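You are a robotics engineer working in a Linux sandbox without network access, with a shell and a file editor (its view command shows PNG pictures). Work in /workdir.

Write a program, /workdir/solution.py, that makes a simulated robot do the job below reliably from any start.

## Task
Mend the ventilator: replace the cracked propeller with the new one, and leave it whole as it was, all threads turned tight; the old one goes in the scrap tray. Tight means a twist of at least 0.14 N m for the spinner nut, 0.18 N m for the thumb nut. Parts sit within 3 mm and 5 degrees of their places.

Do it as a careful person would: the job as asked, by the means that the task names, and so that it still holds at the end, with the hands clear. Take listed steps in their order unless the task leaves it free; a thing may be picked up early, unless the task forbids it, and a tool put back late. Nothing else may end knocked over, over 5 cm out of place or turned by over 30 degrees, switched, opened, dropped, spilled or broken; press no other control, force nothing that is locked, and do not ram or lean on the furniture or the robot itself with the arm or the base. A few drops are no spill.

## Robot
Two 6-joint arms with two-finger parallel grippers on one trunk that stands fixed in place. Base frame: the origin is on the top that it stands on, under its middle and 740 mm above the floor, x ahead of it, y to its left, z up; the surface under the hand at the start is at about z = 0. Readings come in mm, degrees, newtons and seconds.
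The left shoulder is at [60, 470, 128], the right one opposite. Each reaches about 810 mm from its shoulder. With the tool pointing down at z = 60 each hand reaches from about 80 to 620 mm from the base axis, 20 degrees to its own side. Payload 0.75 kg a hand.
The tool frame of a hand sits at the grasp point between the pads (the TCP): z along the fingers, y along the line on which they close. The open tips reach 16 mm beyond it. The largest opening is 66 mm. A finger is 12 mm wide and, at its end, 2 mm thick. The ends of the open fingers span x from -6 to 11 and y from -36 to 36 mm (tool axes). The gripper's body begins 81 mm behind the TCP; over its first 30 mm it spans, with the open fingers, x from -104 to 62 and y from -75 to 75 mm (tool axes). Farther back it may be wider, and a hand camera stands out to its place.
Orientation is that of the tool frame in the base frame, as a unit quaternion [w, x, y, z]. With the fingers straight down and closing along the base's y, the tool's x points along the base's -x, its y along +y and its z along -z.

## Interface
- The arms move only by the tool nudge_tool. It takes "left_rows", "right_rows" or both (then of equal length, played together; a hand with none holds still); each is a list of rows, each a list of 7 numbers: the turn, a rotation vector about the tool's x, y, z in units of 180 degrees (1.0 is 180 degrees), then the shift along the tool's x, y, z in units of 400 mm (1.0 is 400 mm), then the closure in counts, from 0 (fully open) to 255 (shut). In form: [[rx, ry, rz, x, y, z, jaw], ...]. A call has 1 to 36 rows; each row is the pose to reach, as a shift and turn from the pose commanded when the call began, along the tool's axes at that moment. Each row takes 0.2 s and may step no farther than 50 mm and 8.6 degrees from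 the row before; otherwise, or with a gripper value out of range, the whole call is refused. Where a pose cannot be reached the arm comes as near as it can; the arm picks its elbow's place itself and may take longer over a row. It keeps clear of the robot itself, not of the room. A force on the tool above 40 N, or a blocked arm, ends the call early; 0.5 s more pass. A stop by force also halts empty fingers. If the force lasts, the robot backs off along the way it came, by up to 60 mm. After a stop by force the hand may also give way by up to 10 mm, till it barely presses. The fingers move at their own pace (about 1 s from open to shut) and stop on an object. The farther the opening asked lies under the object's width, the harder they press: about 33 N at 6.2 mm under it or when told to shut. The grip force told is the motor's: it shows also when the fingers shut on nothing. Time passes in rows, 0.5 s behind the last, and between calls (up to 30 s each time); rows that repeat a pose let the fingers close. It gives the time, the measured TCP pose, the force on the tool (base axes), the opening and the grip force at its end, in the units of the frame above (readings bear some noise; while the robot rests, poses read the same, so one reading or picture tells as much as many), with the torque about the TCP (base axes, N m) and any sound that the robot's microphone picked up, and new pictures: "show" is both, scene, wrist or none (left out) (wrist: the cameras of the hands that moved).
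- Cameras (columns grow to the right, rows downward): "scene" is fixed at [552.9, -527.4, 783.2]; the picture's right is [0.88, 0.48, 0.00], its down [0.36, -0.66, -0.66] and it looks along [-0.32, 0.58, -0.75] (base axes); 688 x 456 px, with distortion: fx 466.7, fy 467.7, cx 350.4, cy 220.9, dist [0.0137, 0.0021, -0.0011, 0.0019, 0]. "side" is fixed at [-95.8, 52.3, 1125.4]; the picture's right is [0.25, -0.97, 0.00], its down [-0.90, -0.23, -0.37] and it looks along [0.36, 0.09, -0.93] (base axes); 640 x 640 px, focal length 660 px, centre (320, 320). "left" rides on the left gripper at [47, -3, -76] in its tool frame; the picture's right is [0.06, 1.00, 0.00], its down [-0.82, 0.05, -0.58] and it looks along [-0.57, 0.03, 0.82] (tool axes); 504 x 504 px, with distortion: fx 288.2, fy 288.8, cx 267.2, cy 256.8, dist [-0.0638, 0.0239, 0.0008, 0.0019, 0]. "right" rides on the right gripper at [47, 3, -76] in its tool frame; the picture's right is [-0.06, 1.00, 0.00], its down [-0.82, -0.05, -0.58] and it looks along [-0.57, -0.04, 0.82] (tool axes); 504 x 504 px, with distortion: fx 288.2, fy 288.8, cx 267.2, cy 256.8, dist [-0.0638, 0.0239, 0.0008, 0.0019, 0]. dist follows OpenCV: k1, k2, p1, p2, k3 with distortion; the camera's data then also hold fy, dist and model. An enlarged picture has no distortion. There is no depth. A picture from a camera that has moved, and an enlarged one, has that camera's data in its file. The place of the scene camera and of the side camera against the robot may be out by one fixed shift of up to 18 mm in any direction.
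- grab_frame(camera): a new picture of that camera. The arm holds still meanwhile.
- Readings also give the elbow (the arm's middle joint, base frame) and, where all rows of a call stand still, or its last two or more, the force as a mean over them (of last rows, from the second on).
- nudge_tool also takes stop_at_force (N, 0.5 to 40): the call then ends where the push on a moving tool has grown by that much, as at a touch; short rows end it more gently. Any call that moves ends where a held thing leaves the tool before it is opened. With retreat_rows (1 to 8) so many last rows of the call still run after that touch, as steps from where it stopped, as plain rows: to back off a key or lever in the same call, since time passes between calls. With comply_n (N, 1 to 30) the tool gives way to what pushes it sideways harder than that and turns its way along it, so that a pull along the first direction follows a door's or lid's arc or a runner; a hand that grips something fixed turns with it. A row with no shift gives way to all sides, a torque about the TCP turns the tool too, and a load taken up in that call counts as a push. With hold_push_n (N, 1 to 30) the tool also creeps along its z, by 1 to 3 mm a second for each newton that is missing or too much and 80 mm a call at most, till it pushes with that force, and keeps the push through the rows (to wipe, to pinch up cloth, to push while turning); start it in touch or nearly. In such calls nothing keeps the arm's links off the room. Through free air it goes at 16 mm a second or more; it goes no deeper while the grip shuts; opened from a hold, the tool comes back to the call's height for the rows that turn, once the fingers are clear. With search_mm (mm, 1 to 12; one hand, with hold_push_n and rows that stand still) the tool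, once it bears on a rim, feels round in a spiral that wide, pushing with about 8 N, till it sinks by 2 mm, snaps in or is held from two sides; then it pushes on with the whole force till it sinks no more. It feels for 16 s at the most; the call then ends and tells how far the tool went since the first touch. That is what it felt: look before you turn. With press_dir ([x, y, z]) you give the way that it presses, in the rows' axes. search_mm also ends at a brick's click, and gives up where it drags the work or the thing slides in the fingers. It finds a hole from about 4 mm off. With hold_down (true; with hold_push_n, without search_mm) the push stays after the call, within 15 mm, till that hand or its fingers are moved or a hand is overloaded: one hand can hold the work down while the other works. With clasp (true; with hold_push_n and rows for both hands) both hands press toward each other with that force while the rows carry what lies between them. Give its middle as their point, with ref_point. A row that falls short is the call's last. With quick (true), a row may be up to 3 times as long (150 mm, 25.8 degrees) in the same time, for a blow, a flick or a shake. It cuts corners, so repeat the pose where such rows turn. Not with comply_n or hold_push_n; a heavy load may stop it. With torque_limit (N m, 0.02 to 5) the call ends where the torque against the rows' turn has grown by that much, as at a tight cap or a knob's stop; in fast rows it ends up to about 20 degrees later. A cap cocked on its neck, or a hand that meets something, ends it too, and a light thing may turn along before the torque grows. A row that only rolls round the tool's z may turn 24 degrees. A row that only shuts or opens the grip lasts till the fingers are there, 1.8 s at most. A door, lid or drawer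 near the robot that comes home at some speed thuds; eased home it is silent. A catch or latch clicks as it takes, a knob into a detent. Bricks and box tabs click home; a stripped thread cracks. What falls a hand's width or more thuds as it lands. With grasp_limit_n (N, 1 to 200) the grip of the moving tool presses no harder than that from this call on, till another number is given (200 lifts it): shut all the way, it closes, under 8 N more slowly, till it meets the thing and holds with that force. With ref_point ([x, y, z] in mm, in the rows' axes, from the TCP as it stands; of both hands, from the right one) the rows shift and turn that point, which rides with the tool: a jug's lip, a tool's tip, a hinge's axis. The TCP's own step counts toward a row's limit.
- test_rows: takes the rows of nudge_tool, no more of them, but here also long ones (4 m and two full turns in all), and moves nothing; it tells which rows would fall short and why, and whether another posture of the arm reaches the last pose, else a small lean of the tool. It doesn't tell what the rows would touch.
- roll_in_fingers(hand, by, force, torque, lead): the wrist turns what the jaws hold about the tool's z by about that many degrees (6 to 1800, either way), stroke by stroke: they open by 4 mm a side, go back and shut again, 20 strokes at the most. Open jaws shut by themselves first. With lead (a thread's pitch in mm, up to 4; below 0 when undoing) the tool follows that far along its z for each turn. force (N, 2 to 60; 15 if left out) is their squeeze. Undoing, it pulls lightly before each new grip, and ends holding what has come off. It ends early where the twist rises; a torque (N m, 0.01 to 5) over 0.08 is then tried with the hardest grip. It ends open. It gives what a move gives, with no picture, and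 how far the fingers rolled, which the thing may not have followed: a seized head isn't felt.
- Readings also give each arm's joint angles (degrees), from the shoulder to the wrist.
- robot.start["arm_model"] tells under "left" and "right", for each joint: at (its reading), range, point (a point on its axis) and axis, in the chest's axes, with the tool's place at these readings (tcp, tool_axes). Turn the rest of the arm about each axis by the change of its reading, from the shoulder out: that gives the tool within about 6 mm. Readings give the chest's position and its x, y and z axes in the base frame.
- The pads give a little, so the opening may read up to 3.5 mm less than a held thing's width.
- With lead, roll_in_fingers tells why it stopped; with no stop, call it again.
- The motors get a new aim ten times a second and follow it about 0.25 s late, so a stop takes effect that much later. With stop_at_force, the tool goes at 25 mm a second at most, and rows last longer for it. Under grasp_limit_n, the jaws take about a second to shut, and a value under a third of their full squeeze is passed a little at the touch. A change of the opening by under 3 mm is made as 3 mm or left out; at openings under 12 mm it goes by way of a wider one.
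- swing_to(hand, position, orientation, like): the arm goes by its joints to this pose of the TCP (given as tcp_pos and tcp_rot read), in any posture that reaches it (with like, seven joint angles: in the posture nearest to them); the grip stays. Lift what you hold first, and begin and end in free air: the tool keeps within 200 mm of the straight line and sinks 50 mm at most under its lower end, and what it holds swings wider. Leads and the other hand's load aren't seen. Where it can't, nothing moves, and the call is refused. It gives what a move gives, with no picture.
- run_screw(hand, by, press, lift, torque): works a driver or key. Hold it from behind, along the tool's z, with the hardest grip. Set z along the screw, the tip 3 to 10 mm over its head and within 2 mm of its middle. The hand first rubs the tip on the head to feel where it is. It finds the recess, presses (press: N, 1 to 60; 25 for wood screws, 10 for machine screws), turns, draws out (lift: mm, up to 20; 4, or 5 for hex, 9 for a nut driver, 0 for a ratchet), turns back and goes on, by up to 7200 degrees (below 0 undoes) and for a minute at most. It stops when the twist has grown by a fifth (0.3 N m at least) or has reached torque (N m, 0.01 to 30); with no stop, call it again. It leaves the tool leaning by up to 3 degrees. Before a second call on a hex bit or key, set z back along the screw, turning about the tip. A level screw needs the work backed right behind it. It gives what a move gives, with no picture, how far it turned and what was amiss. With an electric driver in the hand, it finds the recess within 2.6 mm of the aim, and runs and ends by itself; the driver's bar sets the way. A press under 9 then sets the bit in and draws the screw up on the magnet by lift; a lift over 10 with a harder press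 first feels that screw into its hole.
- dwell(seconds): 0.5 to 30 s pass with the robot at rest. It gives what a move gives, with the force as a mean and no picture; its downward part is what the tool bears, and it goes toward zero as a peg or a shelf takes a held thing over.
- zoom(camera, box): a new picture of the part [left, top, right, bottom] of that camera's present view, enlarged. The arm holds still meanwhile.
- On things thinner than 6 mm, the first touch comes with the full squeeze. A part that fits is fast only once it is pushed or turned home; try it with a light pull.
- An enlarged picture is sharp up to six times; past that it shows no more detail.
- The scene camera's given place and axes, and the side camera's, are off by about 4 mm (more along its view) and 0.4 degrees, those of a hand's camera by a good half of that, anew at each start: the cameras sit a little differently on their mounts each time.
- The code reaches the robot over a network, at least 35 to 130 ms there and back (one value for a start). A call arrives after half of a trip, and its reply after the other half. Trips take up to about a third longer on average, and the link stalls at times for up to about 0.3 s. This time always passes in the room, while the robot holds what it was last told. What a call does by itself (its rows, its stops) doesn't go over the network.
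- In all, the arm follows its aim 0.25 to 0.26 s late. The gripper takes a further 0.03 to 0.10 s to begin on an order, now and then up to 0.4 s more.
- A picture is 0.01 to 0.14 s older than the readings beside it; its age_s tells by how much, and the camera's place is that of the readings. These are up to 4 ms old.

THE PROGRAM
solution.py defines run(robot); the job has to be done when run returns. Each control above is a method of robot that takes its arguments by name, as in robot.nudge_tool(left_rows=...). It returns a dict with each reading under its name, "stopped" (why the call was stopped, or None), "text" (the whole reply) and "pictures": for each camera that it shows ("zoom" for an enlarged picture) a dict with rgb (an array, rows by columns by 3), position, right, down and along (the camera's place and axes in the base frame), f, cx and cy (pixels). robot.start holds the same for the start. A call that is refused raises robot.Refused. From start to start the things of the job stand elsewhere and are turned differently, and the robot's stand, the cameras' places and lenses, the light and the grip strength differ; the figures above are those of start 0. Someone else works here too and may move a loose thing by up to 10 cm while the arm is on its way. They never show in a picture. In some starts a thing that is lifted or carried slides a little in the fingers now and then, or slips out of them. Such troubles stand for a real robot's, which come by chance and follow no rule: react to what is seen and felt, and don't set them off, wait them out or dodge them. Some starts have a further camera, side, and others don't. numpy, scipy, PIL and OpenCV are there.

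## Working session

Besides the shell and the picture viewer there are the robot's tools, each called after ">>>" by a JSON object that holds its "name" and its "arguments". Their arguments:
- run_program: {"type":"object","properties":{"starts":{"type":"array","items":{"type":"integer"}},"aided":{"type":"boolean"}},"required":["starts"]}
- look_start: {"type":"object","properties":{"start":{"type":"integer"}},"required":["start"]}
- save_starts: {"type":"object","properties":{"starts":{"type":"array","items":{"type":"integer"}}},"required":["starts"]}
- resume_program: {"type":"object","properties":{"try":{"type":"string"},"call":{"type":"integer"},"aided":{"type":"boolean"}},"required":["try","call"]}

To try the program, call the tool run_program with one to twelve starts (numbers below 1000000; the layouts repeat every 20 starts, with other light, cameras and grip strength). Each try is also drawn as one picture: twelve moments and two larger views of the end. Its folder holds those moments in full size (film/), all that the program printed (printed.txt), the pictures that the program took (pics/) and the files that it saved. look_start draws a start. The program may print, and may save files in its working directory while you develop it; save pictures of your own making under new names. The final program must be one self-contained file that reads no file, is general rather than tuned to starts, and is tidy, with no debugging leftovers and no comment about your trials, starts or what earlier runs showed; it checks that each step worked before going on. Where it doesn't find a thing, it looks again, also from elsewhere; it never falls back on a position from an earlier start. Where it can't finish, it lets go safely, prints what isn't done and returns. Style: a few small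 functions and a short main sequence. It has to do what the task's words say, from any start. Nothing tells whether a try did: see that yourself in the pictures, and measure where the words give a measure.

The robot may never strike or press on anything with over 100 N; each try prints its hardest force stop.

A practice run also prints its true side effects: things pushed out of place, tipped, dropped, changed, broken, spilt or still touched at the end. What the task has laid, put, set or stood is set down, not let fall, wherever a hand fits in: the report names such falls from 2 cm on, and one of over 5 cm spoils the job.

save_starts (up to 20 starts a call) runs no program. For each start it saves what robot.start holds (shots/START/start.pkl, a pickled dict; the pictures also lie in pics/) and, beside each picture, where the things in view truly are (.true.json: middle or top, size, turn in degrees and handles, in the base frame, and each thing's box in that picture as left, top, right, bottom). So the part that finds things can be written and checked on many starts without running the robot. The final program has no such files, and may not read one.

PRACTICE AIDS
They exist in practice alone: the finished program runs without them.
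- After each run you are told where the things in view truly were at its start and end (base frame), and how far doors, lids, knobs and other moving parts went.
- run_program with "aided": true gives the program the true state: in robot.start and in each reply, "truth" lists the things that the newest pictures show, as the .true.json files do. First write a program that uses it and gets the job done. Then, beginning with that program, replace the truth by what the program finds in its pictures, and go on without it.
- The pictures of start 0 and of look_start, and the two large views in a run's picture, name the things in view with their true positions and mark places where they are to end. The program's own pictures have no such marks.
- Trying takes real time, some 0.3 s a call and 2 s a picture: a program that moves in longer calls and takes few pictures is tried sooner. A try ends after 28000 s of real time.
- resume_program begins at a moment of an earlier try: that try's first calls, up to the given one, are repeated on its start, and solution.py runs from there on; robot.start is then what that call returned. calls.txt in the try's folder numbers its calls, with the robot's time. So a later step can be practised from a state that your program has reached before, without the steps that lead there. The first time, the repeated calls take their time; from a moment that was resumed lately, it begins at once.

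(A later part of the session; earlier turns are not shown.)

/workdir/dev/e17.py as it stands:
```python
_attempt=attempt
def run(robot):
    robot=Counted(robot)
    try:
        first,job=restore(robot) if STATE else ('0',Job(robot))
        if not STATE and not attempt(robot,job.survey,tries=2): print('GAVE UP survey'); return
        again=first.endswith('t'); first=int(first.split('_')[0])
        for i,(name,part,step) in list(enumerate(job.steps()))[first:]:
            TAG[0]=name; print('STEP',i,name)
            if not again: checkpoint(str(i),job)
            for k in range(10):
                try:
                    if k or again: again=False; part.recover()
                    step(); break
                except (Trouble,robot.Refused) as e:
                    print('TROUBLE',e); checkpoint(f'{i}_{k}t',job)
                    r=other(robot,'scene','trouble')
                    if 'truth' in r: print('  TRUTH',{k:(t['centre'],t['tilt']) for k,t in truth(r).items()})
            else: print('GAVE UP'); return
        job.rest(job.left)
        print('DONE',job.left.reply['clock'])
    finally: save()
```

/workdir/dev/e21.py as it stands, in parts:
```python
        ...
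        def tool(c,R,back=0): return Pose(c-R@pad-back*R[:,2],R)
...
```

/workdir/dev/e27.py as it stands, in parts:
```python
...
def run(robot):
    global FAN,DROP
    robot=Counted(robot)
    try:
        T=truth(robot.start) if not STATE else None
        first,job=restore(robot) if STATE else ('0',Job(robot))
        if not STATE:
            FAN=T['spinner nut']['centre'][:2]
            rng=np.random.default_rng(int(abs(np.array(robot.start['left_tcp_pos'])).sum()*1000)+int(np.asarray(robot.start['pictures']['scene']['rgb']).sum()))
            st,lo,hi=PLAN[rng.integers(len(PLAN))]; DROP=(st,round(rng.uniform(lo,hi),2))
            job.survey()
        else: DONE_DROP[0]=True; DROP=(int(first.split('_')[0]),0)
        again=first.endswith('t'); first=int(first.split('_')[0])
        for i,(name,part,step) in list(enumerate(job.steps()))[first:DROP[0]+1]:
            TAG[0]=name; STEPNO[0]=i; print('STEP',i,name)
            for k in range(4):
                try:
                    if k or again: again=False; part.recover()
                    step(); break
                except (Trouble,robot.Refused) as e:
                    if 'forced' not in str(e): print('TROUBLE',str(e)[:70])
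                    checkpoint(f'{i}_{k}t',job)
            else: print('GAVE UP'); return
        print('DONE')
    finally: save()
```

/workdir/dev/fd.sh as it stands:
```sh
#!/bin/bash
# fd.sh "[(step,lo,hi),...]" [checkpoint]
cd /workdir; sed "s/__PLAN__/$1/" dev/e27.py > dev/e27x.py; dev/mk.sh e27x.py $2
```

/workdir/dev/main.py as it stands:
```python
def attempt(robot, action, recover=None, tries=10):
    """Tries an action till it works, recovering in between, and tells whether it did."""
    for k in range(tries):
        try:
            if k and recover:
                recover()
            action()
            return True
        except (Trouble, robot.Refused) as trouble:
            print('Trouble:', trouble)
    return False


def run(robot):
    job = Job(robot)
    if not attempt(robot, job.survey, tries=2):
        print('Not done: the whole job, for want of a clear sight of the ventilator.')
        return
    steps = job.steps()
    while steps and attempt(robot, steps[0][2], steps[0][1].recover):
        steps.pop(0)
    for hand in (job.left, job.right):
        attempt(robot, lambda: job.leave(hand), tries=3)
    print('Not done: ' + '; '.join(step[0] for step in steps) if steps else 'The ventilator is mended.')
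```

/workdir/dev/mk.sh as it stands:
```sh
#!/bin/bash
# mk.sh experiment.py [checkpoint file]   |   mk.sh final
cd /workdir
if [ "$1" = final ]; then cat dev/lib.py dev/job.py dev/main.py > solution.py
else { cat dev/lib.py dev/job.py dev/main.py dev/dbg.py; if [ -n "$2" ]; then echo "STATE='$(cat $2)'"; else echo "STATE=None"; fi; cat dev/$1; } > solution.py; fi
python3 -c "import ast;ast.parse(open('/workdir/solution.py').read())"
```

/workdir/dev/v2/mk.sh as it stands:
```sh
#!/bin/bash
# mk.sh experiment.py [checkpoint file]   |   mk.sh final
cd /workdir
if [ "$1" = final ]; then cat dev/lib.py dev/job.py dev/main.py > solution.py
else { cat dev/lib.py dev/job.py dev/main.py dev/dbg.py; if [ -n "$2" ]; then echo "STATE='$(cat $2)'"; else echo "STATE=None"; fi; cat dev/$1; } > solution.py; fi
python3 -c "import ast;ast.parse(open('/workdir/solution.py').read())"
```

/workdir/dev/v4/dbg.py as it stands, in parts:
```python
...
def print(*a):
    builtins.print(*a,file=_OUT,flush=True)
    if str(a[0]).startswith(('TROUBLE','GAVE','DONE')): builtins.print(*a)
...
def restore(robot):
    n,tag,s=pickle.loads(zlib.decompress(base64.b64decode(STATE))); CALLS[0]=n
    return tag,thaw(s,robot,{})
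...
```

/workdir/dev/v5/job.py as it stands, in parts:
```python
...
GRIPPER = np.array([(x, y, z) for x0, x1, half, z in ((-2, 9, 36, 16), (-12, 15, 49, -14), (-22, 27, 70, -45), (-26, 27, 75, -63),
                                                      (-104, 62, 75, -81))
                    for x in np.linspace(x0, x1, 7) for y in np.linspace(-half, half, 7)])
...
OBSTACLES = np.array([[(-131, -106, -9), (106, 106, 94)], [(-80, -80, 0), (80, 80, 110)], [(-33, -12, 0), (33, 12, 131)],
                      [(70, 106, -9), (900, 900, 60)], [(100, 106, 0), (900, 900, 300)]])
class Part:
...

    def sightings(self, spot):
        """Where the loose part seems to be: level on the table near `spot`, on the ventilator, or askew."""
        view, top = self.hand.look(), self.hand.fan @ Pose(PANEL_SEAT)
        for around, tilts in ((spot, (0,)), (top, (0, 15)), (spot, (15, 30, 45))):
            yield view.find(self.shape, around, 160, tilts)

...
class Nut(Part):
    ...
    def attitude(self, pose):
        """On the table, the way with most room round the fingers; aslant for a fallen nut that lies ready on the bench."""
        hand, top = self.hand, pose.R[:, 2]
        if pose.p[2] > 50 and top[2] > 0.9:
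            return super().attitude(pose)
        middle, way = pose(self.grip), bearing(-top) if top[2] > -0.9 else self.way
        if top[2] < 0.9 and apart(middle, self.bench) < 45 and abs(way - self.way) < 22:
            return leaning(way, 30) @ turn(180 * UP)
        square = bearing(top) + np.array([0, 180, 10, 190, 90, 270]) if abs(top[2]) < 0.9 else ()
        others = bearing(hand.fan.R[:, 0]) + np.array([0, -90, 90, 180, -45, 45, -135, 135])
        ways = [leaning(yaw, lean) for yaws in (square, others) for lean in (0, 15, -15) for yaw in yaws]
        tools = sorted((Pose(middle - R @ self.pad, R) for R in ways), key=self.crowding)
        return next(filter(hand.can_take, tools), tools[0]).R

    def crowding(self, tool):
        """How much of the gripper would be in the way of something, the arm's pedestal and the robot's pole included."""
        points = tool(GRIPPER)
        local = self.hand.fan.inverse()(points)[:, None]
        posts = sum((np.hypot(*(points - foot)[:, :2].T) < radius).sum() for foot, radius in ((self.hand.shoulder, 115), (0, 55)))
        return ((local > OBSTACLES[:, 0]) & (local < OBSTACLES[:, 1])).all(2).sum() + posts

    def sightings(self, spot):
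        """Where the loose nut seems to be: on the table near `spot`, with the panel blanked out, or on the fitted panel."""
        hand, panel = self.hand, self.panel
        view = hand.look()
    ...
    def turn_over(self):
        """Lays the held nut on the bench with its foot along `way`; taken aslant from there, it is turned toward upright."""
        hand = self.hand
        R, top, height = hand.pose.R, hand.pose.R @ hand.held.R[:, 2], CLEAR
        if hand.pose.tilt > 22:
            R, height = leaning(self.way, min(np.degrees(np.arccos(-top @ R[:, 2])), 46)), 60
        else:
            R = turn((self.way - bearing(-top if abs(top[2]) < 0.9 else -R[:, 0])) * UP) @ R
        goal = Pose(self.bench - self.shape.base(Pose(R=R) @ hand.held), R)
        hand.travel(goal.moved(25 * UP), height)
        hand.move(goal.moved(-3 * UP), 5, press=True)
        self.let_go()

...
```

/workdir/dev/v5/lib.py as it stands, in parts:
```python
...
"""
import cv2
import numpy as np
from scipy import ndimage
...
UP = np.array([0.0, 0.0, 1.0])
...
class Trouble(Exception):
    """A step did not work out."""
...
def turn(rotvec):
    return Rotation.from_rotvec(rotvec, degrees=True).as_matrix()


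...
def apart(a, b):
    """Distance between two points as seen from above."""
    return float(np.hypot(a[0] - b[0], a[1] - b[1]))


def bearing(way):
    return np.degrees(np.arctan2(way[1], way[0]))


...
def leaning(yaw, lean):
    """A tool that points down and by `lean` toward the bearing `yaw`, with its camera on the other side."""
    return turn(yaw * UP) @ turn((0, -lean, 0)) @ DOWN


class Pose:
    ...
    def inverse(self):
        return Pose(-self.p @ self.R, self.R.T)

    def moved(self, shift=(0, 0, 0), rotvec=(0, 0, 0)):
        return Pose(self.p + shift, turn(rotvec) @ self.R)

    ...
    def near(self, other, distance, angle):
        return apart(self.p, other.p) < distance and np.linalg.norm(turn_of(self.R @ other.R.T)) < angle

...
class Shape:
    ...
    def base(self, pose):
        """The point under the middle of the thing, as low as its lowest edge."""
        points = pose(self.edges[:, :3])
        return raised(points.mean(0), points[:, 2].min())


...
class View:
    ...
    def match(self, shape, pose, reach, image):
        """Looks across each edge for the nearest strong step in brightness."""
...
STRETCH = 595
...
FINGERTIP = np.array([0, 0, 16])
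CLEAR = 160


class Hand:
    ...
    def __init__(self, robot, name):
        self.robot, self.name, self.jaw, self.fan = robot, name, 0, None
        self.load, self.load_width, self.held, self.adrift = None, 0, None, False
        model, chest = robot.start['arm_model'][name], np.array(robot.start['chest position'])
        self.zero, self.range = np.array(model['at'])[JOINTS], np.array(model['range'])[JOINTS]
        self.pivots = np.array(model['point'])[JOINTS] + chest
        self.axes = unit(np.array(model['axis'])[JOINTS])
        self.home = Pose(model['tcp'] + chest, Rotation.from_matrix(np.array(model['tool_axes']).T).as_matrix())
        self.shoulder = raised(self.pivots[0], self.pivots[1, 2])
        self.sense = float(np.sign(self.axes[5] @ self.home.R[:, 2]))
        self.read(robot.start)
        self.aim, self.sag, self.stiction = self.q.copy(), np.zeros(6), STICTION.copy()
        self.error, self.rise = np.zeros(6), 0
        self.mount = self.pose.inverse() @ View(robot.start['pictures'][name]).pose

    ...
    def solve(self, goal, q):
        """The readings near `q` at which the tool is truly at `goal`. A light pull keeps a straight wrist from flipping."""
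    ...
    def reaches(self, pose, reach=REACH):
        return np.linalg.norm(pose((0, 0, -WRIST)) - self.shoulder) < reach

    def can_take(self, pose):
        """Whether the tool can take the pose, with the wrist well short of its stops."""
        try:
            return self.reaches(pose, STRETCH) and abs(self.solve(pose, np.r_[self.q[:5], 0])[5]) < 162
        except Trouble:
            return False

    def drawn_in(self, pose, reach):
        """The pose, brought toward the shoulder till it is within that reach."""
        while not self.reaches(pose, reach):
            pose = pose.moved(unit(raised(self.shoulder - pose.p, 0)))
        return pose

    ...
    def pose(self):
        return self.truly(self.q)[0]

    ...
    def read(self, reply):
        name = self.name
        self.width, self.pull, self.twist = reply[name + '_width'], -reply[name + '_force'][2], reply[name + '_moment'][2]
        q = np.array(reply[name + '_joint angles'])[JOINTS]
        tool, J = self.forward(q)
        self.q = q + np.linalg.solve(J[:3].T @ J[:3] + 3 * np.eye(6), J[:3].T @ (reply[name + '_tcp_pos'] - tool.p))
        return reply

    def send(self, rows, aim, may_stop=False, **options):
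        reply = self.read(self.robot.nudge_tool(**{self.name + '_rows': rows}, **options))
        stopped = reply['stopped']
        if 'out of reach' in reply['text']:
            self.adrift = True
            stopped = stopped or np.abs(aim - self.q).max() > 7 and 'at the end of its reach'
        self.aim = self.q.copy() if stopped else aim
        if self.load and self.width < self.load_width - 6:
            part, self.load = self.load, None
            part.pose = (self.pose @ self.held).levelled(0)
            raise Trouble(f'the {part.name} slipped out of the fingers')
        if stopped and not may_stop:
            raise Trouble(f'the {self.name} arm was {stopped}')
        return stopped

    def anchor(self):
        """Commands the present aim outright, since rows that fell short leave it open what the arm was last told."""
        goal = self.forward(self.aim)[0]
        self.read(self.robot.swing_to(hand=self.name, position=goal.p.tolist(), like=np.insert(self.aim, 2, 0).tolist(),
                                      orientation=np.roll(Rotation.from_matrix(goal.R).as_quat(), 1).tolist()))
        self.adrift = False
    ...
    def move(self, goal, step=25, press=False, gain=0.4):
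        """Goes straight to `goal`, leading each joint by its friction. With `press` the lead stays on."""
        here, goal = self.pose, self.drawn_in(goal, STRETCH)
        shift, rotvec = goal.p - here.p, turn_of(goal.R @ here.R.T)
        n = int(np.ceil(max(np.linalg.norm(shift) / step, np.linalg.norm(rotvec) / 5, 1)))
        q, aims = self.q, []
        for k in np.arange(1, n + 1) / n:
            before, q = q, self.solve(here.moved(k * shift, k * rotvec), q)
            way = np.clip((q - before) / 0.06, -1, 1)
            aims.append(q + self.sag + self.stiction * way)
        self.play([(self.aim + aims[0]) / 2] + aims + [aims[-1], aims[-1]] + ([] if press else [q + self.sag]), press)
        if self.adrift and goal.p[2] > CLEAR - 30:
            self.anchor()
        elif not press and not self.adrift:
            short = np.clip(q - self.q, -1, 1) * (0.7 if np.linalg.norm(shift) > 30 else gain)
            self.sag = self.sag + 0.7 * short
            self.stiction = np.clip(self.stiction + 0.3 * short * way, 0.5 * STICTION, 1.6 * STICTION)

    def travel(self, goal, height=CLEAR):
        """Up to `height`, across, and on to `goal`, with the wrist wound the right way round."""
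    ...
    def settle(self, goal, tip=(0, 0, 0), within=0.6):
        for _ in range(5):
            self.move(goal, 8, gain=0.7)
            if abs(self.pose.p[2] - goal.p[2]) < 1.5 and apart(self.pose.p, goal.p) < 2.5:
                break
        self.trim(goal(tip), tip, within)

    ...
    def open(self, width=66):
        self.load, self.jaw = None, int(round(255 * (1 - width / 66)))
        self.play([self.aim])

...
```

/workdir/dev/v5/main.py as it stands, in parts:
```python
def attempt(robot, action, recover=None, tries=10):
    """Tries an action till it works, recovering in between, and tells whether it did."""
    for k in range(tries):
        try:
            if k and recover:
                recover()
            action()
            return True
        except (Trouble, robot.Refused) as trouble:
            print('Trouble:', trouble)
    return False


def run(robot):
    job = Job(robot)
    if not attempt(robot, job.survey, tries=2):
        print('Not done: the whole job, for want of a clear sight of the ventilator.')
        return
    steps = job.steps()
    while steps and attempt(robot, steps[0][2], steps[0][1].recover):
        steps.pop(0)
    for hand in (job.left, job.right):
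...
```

```bash
cd /workdir; cat > /tmp/t2.py <<'E'
import sys,os
os.chdir('/tmp')
src=''.join(open('/workdir/dev/'+f).read() for f in ('lib.py','job.py','main.py','dbg.py'))
exec(src)
import builtins; P=builtins.print
for run in ('070_start337','070_start324','070_start326','070_start332','070_start339'):
  STATE=open(f'/workdir/runs/{run}/ck_0.txt').read()
  tag,job=restore(None)
  n=job.thumb; h=job.left
  P(run,h.fan.p)
  for dw in (-20,-10,0,10,20):
    row=[]
    for dx in (-25,0,25):
      for dy in (-30,-20,-10,0,15,30):
        R=leaning(n.way+dw,30)@turn(180*UP); m=n.bench+(dx,dy,13.35)
        t=Pose(m-R@n.pad,R); row.append('%2d%s'%(n.crowding(t),' ' if h.can_take(t) else '!'))
      row.append('|')
    P('  %3d'%dw,''.join(row))
E
python3 /tmp/t2.py
```

```text
070_start337 [368.51 103.4    0.  ]
  -20  4  0  0  0  0  0 | 4  0  0  0  0  0 | 4  0  0  0  0  0 |
  -10 16  0  0  0  0  0 |17  0  0  0  0  0 |18  1  0  0  0  0 |
    0 17  8  2  0  0  0 |19  9  3  1  0  0 |21  9  3  1  0  0 |
   10 19 12  4  2  0  0 |23 14  6  3  1  0 |24 15  6  3  1  0 |
   20 25 15  8  5  3  1 |29 17 10  5  3  1 |31 19 11  6  3  1 |
070_start324 [210.97  45.92   0.  ]
  -20  5  0  0  0  2  3 | 4  0  0  0  1  2 | 3  0  0  0  0  1 |
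  -10 16  0  0  0  0  0 |17  0  0  0  0  0 |18  1  0  0  0  0 |
    0 17  8  2  0  0  0 |19  9  3  1  0  0 |20  8  3  1  0  0 |
   10 19 12  5  2  0  0 |23 14  6  3  1  0 |23 14  6  3  1  0 |
   20 26 16  9  5  3  1 |29 17 10  5  3  1 |30 19 11  6  2  1 |
070_start326 [272.44 101.95   0.  ]
  -20  5  1  2  3  5  6 | 4  0  1  1  2  4 | 4  0  0  0  0  1 |
  -10 16  0  1  2  3  5 |17  0  0  1  1  3 |18  1  0  0  0  1 |
    0 17  8  2  0  2  3 |19  9  3  1  0  2 |21  9  3  1  0  0 |
   10 18 12  4  2  0  0 |23 14  6  3  1  0 |24 15  6  3  1  0 |
   20 24 15  8  5  3  1 |29 17 10  5  3  1 |31 19 11  6  3  1 |
070_start332 [418.39 101.15   0.  ]
  -20  4  0  0  0  0  0 | 4  0  0  0  0  0 | 4  0  0  0  0  0 |
  -10 16  0  0  0  0  0 |17  0  0  0  0  0 |18  1  0  0  0  0 |
    0 17  8  2  0  0  0 |19  9  3  1  0  0 |21  9  3  1  0  0 |
   10 19 12  4  2  0  0 |23 14  6  3  1  0 |24 15  6  3  1  0 |
   20 24 15  8  5  3  1 |29 17 10  5  3  1 |31 19 11  6  3  1 |
070_start339 [274.39   5.2    0.  ]
  -20  3  0  0  0  0  0 | 4  0  0  0  0  0 | 5  0  0  0  0  0 |
  -10 16  0  0  0  0  0 |17  0  0  0  0  0 |18  2  0  0  0  0 |
    0 17  7  2  0  0  0 |19  9  3  1  0  0 |21  9  3  1  0  0 |
   10 18 11  4  2  0  0 |23 14  6  3  1  0 |24 15  7  3  1  0 |
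   20 24 15  8  5  2  1 |29 17 10  5  3  1 |32 19 12  6  3  1 |
```

```bash
cd /workdir; cat > /tmp/t3.py <<'E'
import re,glob,numpy as np
rows=[]
for f in glob.glob('/workdir/runs/0[5-7]*/dbg.txt'):
    if '070_start337' in f: continue
    for l in open(f):
        m=re.match(r'\s+([lr]) move .* to \[([^]]*)\] miss \[([^]]*)\].* F \[([^]]*)\] w (\S+) (\S*)',l)
        if m and not m.group(6):
            F=np.array(m.group(4).split(),float); rows.append((F[2],np.hypot(*F[:2]),f.split('/')[3],l.strip()[:150]))
z=np.array([r[0] for r in rows]); print(len(z),np.percentile(z,[0.1,1,50,99,99.9]))
for r in sorted(rows,key=lambda r:-r[0])[:12]: print(r[2],r[3])
E
python3 /tmp/t3.py
```

```text
27004 [-6.1997 -5.     -0.8     4.     16.5991]
062_start232 l move t=1778.4 c1047 to [310.27  98.71 123.93] miss [-1.35 -1.    2.23] rot [-0.23 -0.1  -0.1 ] F [ 4.3  2.4 27.4] w 25.2
062_start232 l move t=1766.6 c1038 to [308.94 100.77 124.18] miss [2.16 2.01 2.07] rot [ 0.25 -0.4   0.15] F [ 6.5  1.4 26.7] w 25.2
062_start232 l move t=1776.9 c1046 to [310.27  98.71 123.93] miss [-1.35 -0.93  2.22] rot [-0.38 -0.11 -0.14] F [ 4.2  2.8 26.5] w 25.2
062_start232 l move t=2041.2 c1241 to [313.3  100.77 123.96] miss [-0.45 -0.37  2.03] rot [ 0.08 -0.06  0.05] F [-0.8  0.6 25.2] w 25.2
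062_start232 l move t=1749.6 c1025 to [310.13 102.86 124.2 ] miss [2.55 0.64 1.87] rot [ 0.18 -0.08  0.18] F [ 1.6 -1.5 23.9] w 25.2
062_start232 l move t=1765.0 c1037 to [308.94 100.77 124.18] miss [2.45 2.5  2.18] rot [ 0.5  -0.36  0.24] F [ 4.9  3.4 22.1] w 25.2
062_start232 l move t=2029.0 c1231 to [312.13  98.7  123.91] miss [1.57 1.1  2.13] rot [-0.22 -0.1   0.29] F [-3.1  1.4 22.1] w 25.2
062_start232 l move t=2025.9 c1229 to [312.13  98.7  123.91] miss [0.55 2.16 2.04] rot [-0.13  0.27  0.53] F [-5.   2.  21.3] w 25.2
062_start232 l move t=1773.4 c1043 to [311.34 100.77 130.18] miss [-2.46 -0.36 -4.2 ] rot [ 0.24  0.18 -0.33] F [ 4.5  1.6 21.2] w 25.2
062_start232 l move t=2027.5 c1230 to [312.13  98.7  123.91] miss [1.08 1.78 2.06] rot [-0.08 -0.01  0.18] F [-3.7  1.5 20.7] w 25.2
062_start232 l move t=1775.3 c1045 to [310.27  98.71 123.93] miss [-1.26 -0.75  2.22] rot [-0.4  -0.04 -0.37] F [ 0.4  8.2 20.3] w 25.2
062_start232 l move t=1721.5 c1003 to [312.39 100.22 124.21] miss [-1.19 -0.43  2.13] rot [-0.2   0.02 -0.05] F [-1.2 -0.4 20.1] w 25.2
```

```bash
cd /workdir; sed -i "s/if '070_start337' in f: continue/if '070_start337' in f or '062_start232' in f: continue/; s/\[:12\]/[:9]/" /tmp/t3.py; python3 /tmp/t3.py | cut -c1-150
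```

```text
26559 [-6.2    -5.     -0.8     3.6     5.6442]
068_start310 l move t=807.6 c453 to [336.09  82.25 113.35] miss [ 0.12 -0.29  7.39] rot [-0.64 -0.41  0.02] F [-3.4  6.8 18.6] w 39.5
061_start224 l move t=355.0 c188 to [499.52 282.17  91.  ] miss [ 5.75 -3.29 24.13] rot [-1.22 -3.17  0.75] F [-6.7 -0.8 16.2] w 65.6
061_start224 l move t=438.9 c231 to [505.76 228.29 160.  ] miss [1.48 3.54 9.14] rot [ 0.41 -0.52  0.62] F [ 2.9  0.4 11.8] w 64.6
061_start224 l move t=467.8 c246 to [504.1  232.59 160.  ] miss [0.75 3.63 9.84] rot [-0.32 -0.64  0.73] F [ 2.3 -1.5 10.2] w 65.0
067_start248 r move t=370.4 c207 to [417.37  29.91 107.88] miss [ 2.56  3.78 19.35] rot [ 1.42 -1.71  0.41] F [1.9 2.8 9.8] w 66.0
067_start240 r move t=402.5 c223 to [305.68  91.03 108.23] miss [ 0.28  3.19 14.87] rot [ 1.59 -0.92  0.48] F [1.  4.3 9.4] w 66.0
068_start310 l move t=806.0 c452 to [336.09  82.25 113.35] miss [ 0.01 -0.07  7.38] rot [-0.58 -0.37  0.03] F [-6.1  7.1  9.3] w 40.3
058_start248 l move t=1003.9 c617 to [426.59  64.1  122.84] miss [ 0.53  0.   -1.72] rot [ 0.19 -0.06  0.04] F [ 7.6 -8.1  8.7] w 28.5
067_start240 r move t=433.5 c241 to [322.58  91.31 112.49] miss [-1.76 -2.51 -1.99] rot [ 0.03 -0.05 -0.15] F [ 5.8 12.5  8.1] w 53.0
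```

```bash
cd /workdir; python3 - <<'E'
s=open('dev/lib.py').read()
s=s.replace("self.load, self.load_width, self.held, self.adrift = None, 0, None, False","self.load, self.load_width, self.held, self.adrift, self.balks = None, 0, None, False, []")
s=s.replace('''        if stopped and not may_stop:
            raise Trouble(f'the {self.name} arm was {stopped}')
        return stopped
''','''        if stopped and not may_stop:
            self.balk(stopped)
        return stopped

    def balk(self, why):
        """Notes where the arm could go no further, and breaks off."""
        self.balks.append(self.pose)
        raise Trouble(f'the {self.name} arm was {why}')
''')
s=s.replace("        elif not press and not self.adrift:\n","        elif not press and not self.adrift and self.pull > -TOUCH:\n")
s=s.replace('''            self.move(goal, 8, gain=0.7)
''','''            self.move(goal, 8, gain=0.7)
            if self.pull < -TOUCH:
                self.balk('held up on its way down')
''')
s=s.replace("CLEAR = 160\n","CLEAR = 160\nTOUCH = 14\n")
open('dev/lib.py','w').write(s)
s=open('dev/job.py').read()
old=s[s.index("        middle, way = pose(self.grip), bearing(-top)"):s.index("    def sightings(self, spot):\n        \"\"\"Where the loose nut")]
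new='''        middle, way = pose(self.grip), bearing(-top) if top[2] > -0.9 else self.way
        square = bearing(top) + np.array([0, 180, 10, 190, 90, 270]) if abs(top[2]) < 0.9 else ()
        others = bearing(hand.fan.R[:, 0]) + np.array([0, -90, 90, 180, -45, 45, -135, 135])
        ways = [leaning(yaw, lean) for yaws in (square, others) for lean in (0, 15, -15) for yaw in yaws]
        aslant, *tools = (Pose(middle - R @ self.pad, R) for R in [leaning(way, 30) @ turn(180 * UP)] + ways)
        if top[2] < 0.9 and apart(middle, self.bench) < 45 and abs(way - self.way) < 22 and self.crowding(aslant) < 5:
            return aslant.R
        tools.sort(key=self.crowding)
        return next(filter(hand.can_take, tools), tools[0]).R

    def crowding(self, tool):
        """How much is in the gripper's way: known things, the arm's pedestal, the robot's pole, or whatever balked it before."""
        hand, points = self.hand, tool(GRIPPER)
        local = hand.fan.inverse()(points)[:, None]
        things = ((local > OBSTACLES[:, 0]) & (local < OBSTACLES[:, 1])).all(2).sum()
        posts = sum((np.hypot(*(points - foot)[:, :2].T) < radius).sum() for foot, radius in ((hand.shoulder, 115), (0, 55)))
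        return things + posts + 20 * sum(tool.near(balk, 15, 20) for balk in hand.balks)

'''
s=s.replace(old,new)
open('dev/job.py','w').write(s)
E
echo "Hand.balks=[]" >> dev/dbg.py; grep CHECKPOINT runs/070_start337/dbg.txt | head -5; dev/mk.sh e17.py runs/070_start337/ck_0_1t.txt
```

```text
CHECKPOINT 0 call 30
CHECKPOINT 0_0t call 76
CHECKPOINT 0_1t call 162
CHECKPOINT 0_2t call 217
CHECKPOINT 0_3t call 226
```

>>> {"name": "resume_program", "arguments": {"try": "070_start337", "call": 163, "aided": true}}

```text
start 337: the program ran to its end; ended at 1252 s after 518 calls; force stops 0; side effects: none; picture: runs/071_start337/film.png
truly, at the start (base frame, mm): propeller middle [170.0, -67.0, 16.0], turned -140.0 degrees; louvre panel middle [357.0, 100.0, 105.0], turned -90.0 degrees; spinner nut middle [370.0, 100.0, 83.0], turned -90.0 degrees; thumb nut middle [263.0, 100.0, 100.0], turned -90.0 degrees; cracked propeller middle [371.0, 100.0, 54.0], turned -90.0 degrees; scrap tray top [470.0, -150.0, 4.0], turned -90.0 degrees; scrap tray middle [470.0, -150.0, 15.0], turned -90.0 degrees; fan leaflet middle [627.0, 336.0, 133.0], turned -80.0 degrees
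truly, at the end (base frame, mm): propeller middle [370.0, 99.0, 54.0], turned -155.0 degrees; louvre panel middle [357.0, 101.0, 105.0], turned -90.0 degrees; spinner nut middle [370.0, 100.0, 83.0], turned -78.0 degrees; thumb nut middle [263.0, 100.0, 100.0], turned -172.0 degrees; cracked propeller middle [473.0, -151.0, 20.0], turned -109.0 degrees; scrap tray top [470.0, -150.0, 4.0], turned -90.0 degrees; scrap tray middle [470.0, -150.0, 15.0], turned -90.0 degrees
TROUBLE the thumb nut slipped out of the fingers
DONE 1251.4
```

```bash
cd /workdir; sed -i 's/for k in range(4):/for k in range(7):/' dev/e27.py; dev/fd.sh "[(0,0.0,1.0),(0,0.2,0.7)]"
```

```text
(no output)
```

>>> {"name": "run_program", "arguments": {"starts": [340,341,344,345,346,348,349,353,359,357,306,326], "aided": true}}

```text
start 340: the program ran to its end; ended at 214 s after 113 calls; force stops 0; side effects: none; picture: runs/072_start340/film.png
truly, at the start (base frame, mm): propeller middle [184.0, -102.0, 16.0], turned 41.0 degrees; louvre panel middle [307.0, 100.0, 105.0], turned -90.0 degrees; spinner nut middle [320.0, 100.0, 83.0], turned -90.0 degrees; thumb nut middle [213.0, 100.0, 100.0], turned -90.0 degrees; cracked propeller middle [321.0, 100.0, 54.0], turned -90.0 degrees; scrap tray top [420.0, -150.0, 4.0], turned -90.0 degrees; scrap tray middle [420.0, -150.0, 15.0], turned -90.0 degrees; fan leaflet middle [528.0, 476.0, 133.0], turned -94.0 degrees
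truly, at the end (base frame, mm): propeller middle [184.0, -102.0, 16.0], turned 41.0 degrees; louvre panel middle [307.0, 100.0, 105.0], turned -90.0 degrees; spinner nut middle [320.0, 100.0, 83.0], turned -90.0 degrees; thumb nut middle [224.0, 278.0, 10.0], turned 113.0 degrees; cracked propeller middle [321.0, 100.0, 54.0], turned -90.0 degrees; scrap tray top [420.0, -150.0, 4.0], turned -90.0 degrees; fan leaflet middle [528.0, 476.0, 133.0], turned -94.0 degrees; scrap tray middle [420.0, -150.0, 15.0], turned -90.0 degrees
DROPPED thumb nut (0, 0.2) (array([-103.,   36.,  100.]), 0)
DONE

start 341: the program ran to its end; ended at 204 s after 113 calls; force stops 0; side effects: none; picture: runs/072_start341/film.png
truly, at the start (base frame, mm): propeller middle [175.0, -71.0, 16.0], turned 162.0 degrees; louvre panel middle [407.0, 100.0, 105.0], turned -90.0 degrees; spinner nut middle [420.0, 100.0, 83.0], turned -90.0 degrees; thumb nut middle [313.0, 100.0, 100.0], turned -90.0 degrees; cracked propeller middle [421.0, 100.0, 54.0], turned -90.0 degrees; scrap tray top [520.0, -150.0, 4.0], turned -90.0 degrees; scrap tray middle [520.0, -150.0, 15.0], turned -90.0 degrees
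truly, at the end (base frame, mm): propeller middle [175.0, -71.0, 16.0], turned 162.0 degrees; louvre panel middle [407.0, 100.0, 105.0], turned -90.0 degrees; spinner nut middle [420.0, 100.0, 83.0], turned -90.0 degrees; thumb nut middle [324.0, 280.0, 10.0], turned 123.0 degrees; cracked propeller middle [421.0, 100.0, 54.0], turned -90.0 degrees; scrap tray top [520.0, -150.0, 4.0], turned -90.0 degrees; fan leaflet middle [638.0, 474.0, 133.0], turned -100.0 degrees; scrap tray middle [520.0, -150.0, 15.0], turned -90.0 degrees
DROPPED thumb nut (0, 0.28) (array([-106.,   52.,  100.]), 0)
DONE

start 344: the program ran to its end; ended at 308 s after 160 calls; force stops 0; side effects: none; picture: runs/072_start344/film.png
truly, at the start (base frame, mm): propeller middle [121.0, -186.0, 16.0], turned -105.0 degrees; louvre panel middle [207.0, 50.0, 105.0], turned -90.0 degrees; spinner nut middle [220.0, 50.0, 83.0], turned -90.0 degrees; thumb nut middle [113.0, 50.0, 100.0], turned -90.0 degrees; cracked propeller middle [221.0, 50.0, 54.0], turned -90.0 degrees; scrap tray top [320.0, -200.0, 4.0], turned -90.0 degrees; scrap tray middle [320.0, -200.0, 15.0], turned -90.0 degrees; fan leaflet middle [456.0, 418.0, 133.0], turned -106.0 degrees
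truly, at the end (base frame, mm): propeller middle [121.0, -186.0, 16.0], turned -105.0 degrees; louvre panel middle [208.0, 50.0, 105.0], turned -90.0 degrees; spinner nut middle [220.0, 50.0, 83.0], turned -90.0 degrees; thumb nut middle [126.0, 230.0, 10.0], turned 42.0 degrees; cracked propeller middle [221.0, 50.0, 54.0], turned -90.0 degrees; scrap tray top [320.0, -200.0, 4.0], turned -90.0 degrees; scrap tray middle [320.0, -200.0, 15.0], turned -90.0 degrees; fan leaflet middle [456.0, 418.0, 133.0], turned -106.0 degrees
DROPPED thumb nut (0, 0.9) (array([-80., 171.,  13.]), 90)
DONE

start 345: the program ran to its end; ended at 201 s after 115 calls; force stops 0; side effects: kf nut is still touched; picture: runs/072_start345/film.png
truly, at the start (base frame, mm): propeller middle [71.0, -181.0, 16.0], turned 35.0 degrees; louvre panel middle [257.0, 50.0, 105.0], turned -90.0 degrees; spinner nut middle [270.0, 50.0, 83.0], turned -90.0 degrees; thumb nut middle [163.0, 50.0, 100.0], turned -90.0 degrees; cracked propeller middle [271.0, 50.0, 54.0], turned -90.0 degrees; scrap tray top [370.0, -200.0, 4.0], turned -90.0 degrees; scrap tray middle [370.0, -200.0, 15.0], turned -90.0 degrees; fan leaflet middle [484.0, 399.0, 133.0], turned -104.0 degrees
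truly, at the end (base frame, mm): propeller middle [71.0, -181.0, 16.0], turned 35.0 degrees; louvre panel middle [258.0, 50.0, 105.0], turned -90.0 degrees; spinner nut middle [270.0, 50.0, 83.0], turned -90.0 degrees; thumb nut middle [161.0, 77.0, 132.0], turned -6.0 degrees; cracked propeller middle [271.0, 50.0, 54.0], turned -90.0 degrees; scrap tray top [370.0, -200.0, 4.0], turned -90.0 degrees; scrap tray middle [370.0, -200.0, 15.0], turned -90.0 degrees
DROPPED thumb nut (0, 0.08) (array([-110.,   26.,  103.]), 90)
TROUBLE the left arm cannot reach [259. 248.  58.]
TROUBLE the left arm cannot reach [268. 241.  85.]
TROUBLE the left arm cannot reach [272. 228. 122.]
TROUBLE the left arm cannot reach [272. 228. 123.]
TROUBLE the left arm cannot reach [272. 228. 123.]
TROUBLE the left arm cannot reach [272. 228. 122.]
GAVE UP

start 346: the program ran to its end; ended at 200 s after 110 calls; force stops 0; side effects: none; picture: runs/072_start346/film.png
truly, at the start (base frame, mm): propeller middle [125.0, -180.0, 16.0], turned -140.0 degrees; louvre panel middle [257.0, 100.0, 105.0], turned -90.0 degrees; spinner nut middle [270.0, 100.0, 83.0], turned -90.0 degrees; thumb nut middle [163.0, 100.0, 100.0], turned -90.0 degrees; cracked propeller middle [271.0, 100.0, 54.0], turned -90.0 degrees; scrap tray top [370.0, -150.0, 4.0], turned -90.0 degrees; scrap tray middle [370.0, -150.0, 15.0], turned -90.0 degrees; fan leaflet middle [439.0, 456.0, 133.0], turned -77.0 degrees
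truly, at the end (base frame, mm): propeller middle [125.0, -180.0, 16.0], turned -140.0 degrees; louvre panel middle [258.0, 100.0, 105.0], turned -90.0 degrees; spinner nut middle [270.0, 100.0, 83.0], turned -90.0 degrees; thumb nut middle [177.0, 278.0, 10.0], turned 50.0 degrees; cracked propeller middle [271.0, 100.0, 54.0], turned -90.0 degrees; scrap tray top [370.0, -150.0, 4.0], turned -90.0 degrees; fan leaflet middle [439.0, 456.0, 133.0], turned -77.0 degrees; scrap tray middle [370.0, -150.0, 15.0], turned -90.0 degrees
DROPPED thumb nut (0, 0.37) (array([-104.,   67.,  100.]), 0)
DONE

start 348: the program ran to its end; ended at 203 s after 113 calls; force stops 0; side effects: none; picture: runs/072_start348/film.png
truly, at the start (base frame, mm): propeller middle [207.0, -90.0, 16.0], turned 56.0 degrees; louvre panel middle [407.0, 50.0, 105.0], turned -90.0 degrees; spinner nut middle [420.0, 50.0, 83.0], turned -90.0 degrees; thumb nut middle [313.0, 50.0, 100.0], turned -90.0 degrees; cracked propeller middle [421.0, 50.0, 54.0], turned -90.0 degrees; scrap tray top [520.0, -200.0, 4.0], turned -90.0 degrees; scrap tray middle [520.0, -200.0, 15.0], turned -90.0 degrees; fan leaflet middle [673.0, 243.0, 133.0], turned -81.0 degrees
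truly, at the end (base frame, mm): propeller middle [207.0, -90.0, 16.0], turned 56.0 degrees; louvre panel middle [408.0, 50.0, 105.0], turned -90.0 degrees; spinner nut middle [420.0, 50.0, 83.0], turned -90.0 degrees; thumb nut middle [325.0, 229.0, 10.0], turned 123.0 degrees; cracked propeller middle [421.0, 50.0, 54.0], turned -90.0 degrees; scrap tray top [520.0, -200.0, 4.0], turned -90.0 degrees; fan leaflet middle [673.0, 243.0, 133.0], turned -81.0 degrees; scrap tray middle [520.0, -200.0, 15.0], turned -90.0 degrees
DROPPED thumb nut (0, 0.28) (array([-105.,   52.,  100.]), 0)
DONE

start 349: the program ran to its end; ended at 212 s after 117 calls; force stops 0; side effects: none; picture: runs/072_start349/film.png
truly, at the start (base frame, mm): propeller middle [86.0, -179.0, 16.0], turned -112.0 degrees; louvre panel middle [207.0, 50.0, 105.0], turned -90.0 degrees; spinner nut middle [220.0, 50.0, 83.0], turned -90.0 degrees; thumb nut middle [113.0, 50.0, 100.0], turned -90.0 degrees; cracked propeller middle [221.0, 50.0, 54.0], turned -90.0 degrees; scrap tray top [320.0, -200.0, 4.0], turned -90.0 degrees; fan leaflet middle [476.0, 256.0, 133.0], turned -91.0 degrees; scrap tray middle [320.0, -200.0, 15.0], turned -90.0 degrees
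truly, at the end (base frame, mm): propeller middle [86.0, -179.0, 16.0], turned -112.0 degrees; louvre panel middle [207.0, 50.0, 105.0], turned -90.0 degrees; spinner nut middle [220.0, 50.0, 83.0], turned -90.0 degrees; thumb nut middle [126.0, 229.0, 10.0], turned 80.0 degrees; cracked propeller middle [221.0, 50.0, 54.0], turned -90.0 degrees; scrap tray top [320.0, -200.0, 4.0], turned -90.0 degrees; scrap tray middle [320.0, -200.0, 15.0], turned -90.0 degrees; fan leaflet middle [476.0, 256.0, 133.0], turned -91.0 degrees
DROPPED thumb nut (0, 0.28) (array([-104.,   50.,  100.]), 0)
DONE

start 353: the program ran to its end; ended at 227 s after 128 calls; force stops 0; side effects: kf nut is still touched; picture: runs/072_start353/film.png
truly, at the start (base frame, mm): propeller middle [156.0, -215.0, 16.0], turned 114.0 degrees; louvre panel middle [307.0, 0.0, 105.0], turned -90.0 degrees; spinner nut middle [320.0, 0.0, 83.0], turned -90.0 degrees; thumb nut middle [213.0, 0.0, 100.0], turned -90.0 degrees; cracked propeller middle [321.0, 0.0, 54.0], turned -90.0 degrees; scrap tray top [420.0, -250.0, 4.0], turned -90.0 degrees; scrap tray middle [420.0, -250.0, 15.0], turned -90.0 degrees; fan leaflet middle [562.0, 349.0, 133.0], turned -93.0 degrees
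truly, at the end (base frame, mm): propeller middle [156.0, -215.0, 16.0], turned 114.0 degrees; louvre panel middle [307.0, 0.0, 105.0], turned -90.0 degrees; spinner nut middle [320.0, 0.0, 83.0], turned -90.0 degrees; thumb nut middle [60.0, 107.0, 40.0], turned 61.0 degrees; cracked propeller middle [321.0, 0.0, 54.0], turned -90.0 degrees; scrap tray top [420.0, -250.0, 4.0], turned -90.0 degrees; scrap tray middle [420.0, -250.0, 15.0], turned -90.0 degrees
DROPPED thumb nut (0, 0.69) (array([-262.,  106.,   12.]), 46)
TROUBLE the left arm cannot reach [300. 200.  47.]
TROUBLE the left arm cannot reach [300. 200.  47.]
TROUBLE the left arm cannot reach [300. 200.  47.]
TROUBLE the left arm cannot reach [300. 200.  47.]
TROUBLE the left arm cannot reach [300. 200.  47.]
TROUBLE the left arm cannot reach [300. 200.  47.]
GAVE UP

start 359: the program ran to its end; ended at 227 s after 122 calls; force stops 0; side effects: none; picture: runs/072_start359/film.png
truly, at the start (base frame, mm): propeller middle [73.0, -250.0, 16.0], turned 146.0 degrees; louvre panel middle [257.0, 0.0, 105.0], turned -90.0 degrees; spinner nut middle [270.0, 0.0, 83.0], turned -90.0 degrees; thumb nut middle [163.0, 0.0, 100.0], turned -90.0 degrees; cracked propeller middle [271.0, 0.0, 54.0], turned -90.0 degrees; scrap tray top [370.0, -250.0, 4.0], turned -90.0 degrees; fan leaflet middle [478.0, 345.0, 133.0], turned -78.0 degrees; scrap tray middle [370.0, -250.0, 15.0], turned -90.0 degrees
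truly, at the end (base frame, mm): propeller middle [73.0, -250.0, 16.0], turned 146.0 degrees; louvre panel middle [257.0, 0.0, 105.0], turned -90.0 degrees; spinner nut middle [270.0, 0.0, 83.0], turned -90.0 degrees; thumb nut middle [180.0, 180.0, 10.0], turned 104.0 degrees; cracked propeller middle [271.0, 0.0, 54.0], turned -90.0 degrees; scrap tray top [370.0, -250.0, 4.0], turned -90.0 degrees; scrap tray middle [370.0, -250.0, 15.0], turned -90.0 degrees; fan leaflet middle [478.0, 345.0, 133.0], turned -78.0 degrees
DROPPED thumb nut (0, 0.23) (array([-104.,   39.,  100.]), 0)
DONE

start 357: the program ran to its end; ended at 205 s after 110 calls; force stops 0; side effects: none; picture: runs/072_start357/film.png
truly, at the start (base frame, mm): propeller middle [170.0, -67.0, 16.0], turned -140.0 degrees; louvre panel middle [357.0, 100.0, 105.0], turned -90.0 degrees; spinner nut middle [370.0, 100.0, 83.0], turned -90.0 degrees; thumb nut middle [263.0, 100.0, 100.0], turned -90.0 degrees; cracked propeller middle [371.0, 100.0, 54.0], turned -90.0 degrees; scrap tray top [470.0, -150.0, 4.0], turned -90.0 degrees; scrap tray middle [470.0, -150.0, 15.0], turned -90.0 degrees; fan leaflet middle [627.0, 336.0, 133.0], turned -80.0 degrees
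truly, at the end (base frame, mm): propeller middle [170.0, -67.0, 16.0], turned -140.0 degrees; louvre panel middle [357.0, 100.0, 105.0], turned -90.0 degrees; spinner nut middle [370.0, 100.0, 83.0], turned -90.0 degrees; thumb nut middle [276.0, 280.0, 10.0], turned 126.0 degrees; cracked propeller middle [371.0, 100.0, 54.0], turned -90.0 degrees; scrap tray top [470.0, -150.0, 4.0], turned -90.0 degrees; fan leaflet middle [627.0, 336.0, 133.0], turned -80.0 degrees; scrap tray middle [470.0, -150.0, 15.0], turned -90.0 degrees
TROUBLE the thumb nut slipped out of the fingers
DONE

start 306: the program ran to its end; ended at 209 s after 111 calls; force stops 0; side effects: none; picture: runs/072_start306/film.png
truly, at the start (base frame, mm): propeller middle [125.0, -180.0, 16.0], turned -140.0 degrees; louvre panel middle [257.0, 100.0, 105.0], turned -90.0 degrees; spinner nut middle [270.0, 100.0, 83.0], turned -90.0 degrees; thumb nut middle [163.0, 100.0, 100.0], turned -90.0 degrees; cracked propeller middle [271.0, 100.0, 54.0], turned -90.0 degrees; scrap tray top [370.0, -150.0, 4.0], turned -90.0 degrees; scrap tray middle [370.0, -150.0, 15.0], turned -90.0 degrees; fan leaflet middle [439.0, 456.0, 133.0], turned -77.0 degrees
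truly, at the end (base frame, mm): propeller middle [125.0, -180.0, 16.0], turned -140.0 degrees; louvre panel middle [258.0, 100.0, 105.0], turned -90.0 degrees; spinner nut middle [270.0, 100.0, 83.0], turned -90.0 degrees; thumb nut middle [176.0, 280.0, 10.0], turned -65.0 degrees; cracked propeller middle [271.0, 100.0, 54.0], turned -90.0 degrees; scrap tray top [370.0, -150.0, 4.0], turned -90.0 degrees; fan leaflet middle [439.0, 456.0, 133.0], turned -77.0 degrees; scrap tray middle [370.0, -150.0, 15.0], turned -90.0 degrees
DROPPED thumb nut (0, 0.85) (array([-98., 152.,  10.]), 0)
DONE

start 326: the program ran to its end; ended at 211 s after 116 calls; force stops 0; side effects: none; picture: runs/072_start326/film.png
truly, at the start (base frame, mm): propeller middle [125.0, -180.0, 16.0], turned -140.0 degrees; louvre panel middle [257.0, 100.0, 105.0], turned -90.0 degrees; spinner nut middle [270.0, 100.0, 83.0], turned -90.0 degrees; thumb nut middle [163.0, 100.0, 100.0], turned -90.0 degrees; cracked propeller middle [271.0, 100.0, 54.0], turned -90.0 degrees; scrap tray top [370.0, -150.0, 4.0], turned -90.0 degrees; scrap tray middle [370.0, -150.0, 15.0], turned -90.0 degrees; fan leaflet middle [439.0, 456.0, 133.0], turned -77.0 degrees
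truly, at the end (base frame, mm): propeller middle [125.0, -180.0, 16.0], turned -140.0 degrees; louvre panel middle [257.0, 100.0, 105.0], turned -90.0 degrees; spinner nut middle [270.0, 100.0, 83.0], turned -90.0 degrees; thumb nut middle [176.0, 280.0, 10.0], turned 47.0 degrees; cracked propeller middle [271.0, 100.0, 54.0], turned -90.0 degrees; scrap tray top [370.0, -150.0, 4.0], turned -90.0 degrees; fan leaflet middle [439.0, 456.0, 133.0], turned -77.0 degrees; scrap tray middle [370.0, -150.0, 15.0], turned -90.0 degrees
DROPPED thumb nut (0, 0.26) (array([-102.,   49.,  100.]), 0)
DONE
```

```bash
cd /workdir; python3 - <<'E'
s=open('dev/job.py').read()
old=s[s.index("        R, top, height = hand.pose.R, hand.pose.R @ hand.held.R[:, 2], CLEAR\n"):s.index("        hand.travel(goal.moved(25 * UP), height)\n")]
new='''        R, top, height = hand.pose.R, hand.pose.R @ hand.held.R[:, 2], CLEAR
        if hand.pose.tilt > 22:
            ways, height = [leaning(self.way, min(np.degrees(np.arccos(-top @ R[:, 2])), 46))], 60
        else:
            spin = self.way - bearing(-top if abs(top[2]) < 0.9 else -R[:, 0])
            ways = [turn((spin + more) * UP) @ R for more in (0, -15, 15, -30, 30)]
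        goal = hand.first_possible([Pose(self.bench - self.shape.base(Pose(R=R) @ hand.held), R) for R in ways])
'''
s=s.replace(old,new)
s=s.replace('''        tools.sort(key=self.crowding)
        return next(filter(hand.can_take, tools), tools[0]).R
''','''        return hand.first_possible(sorted(tools, key=self.crowding)).R
''')
open('dev/job.py','w').write(s)
s=open('dev/lib.py').read()
old=s[s.index("    def can_take(self, pose):"):s.index("    def drawn_in(self, pose, reach):")]
new='''    def first_possible(self, poses):
        """The first of the poses that the tool can take with the wrist well short of its stops, else simply the first."""
        for pose in poses:
            with suppress(Trouble):
                if self.reaches(pose, STRETCH) and abs(self.solve(pose, np.r_[self.q[:5], 0])[5]) < 162:
                    return pose
        return poses[0]

'''
s=s.replace(old,new).replace('import cv2\n','from contextlib import suppress\n\nimport cv2\n')
open('dev/lib.py','w').write(s)
E
dev/fd.sh "[(0,0.0,0.15),(0,0.45,0.8),(0,0.5,1.0)]"
```

```text
(no output)
```

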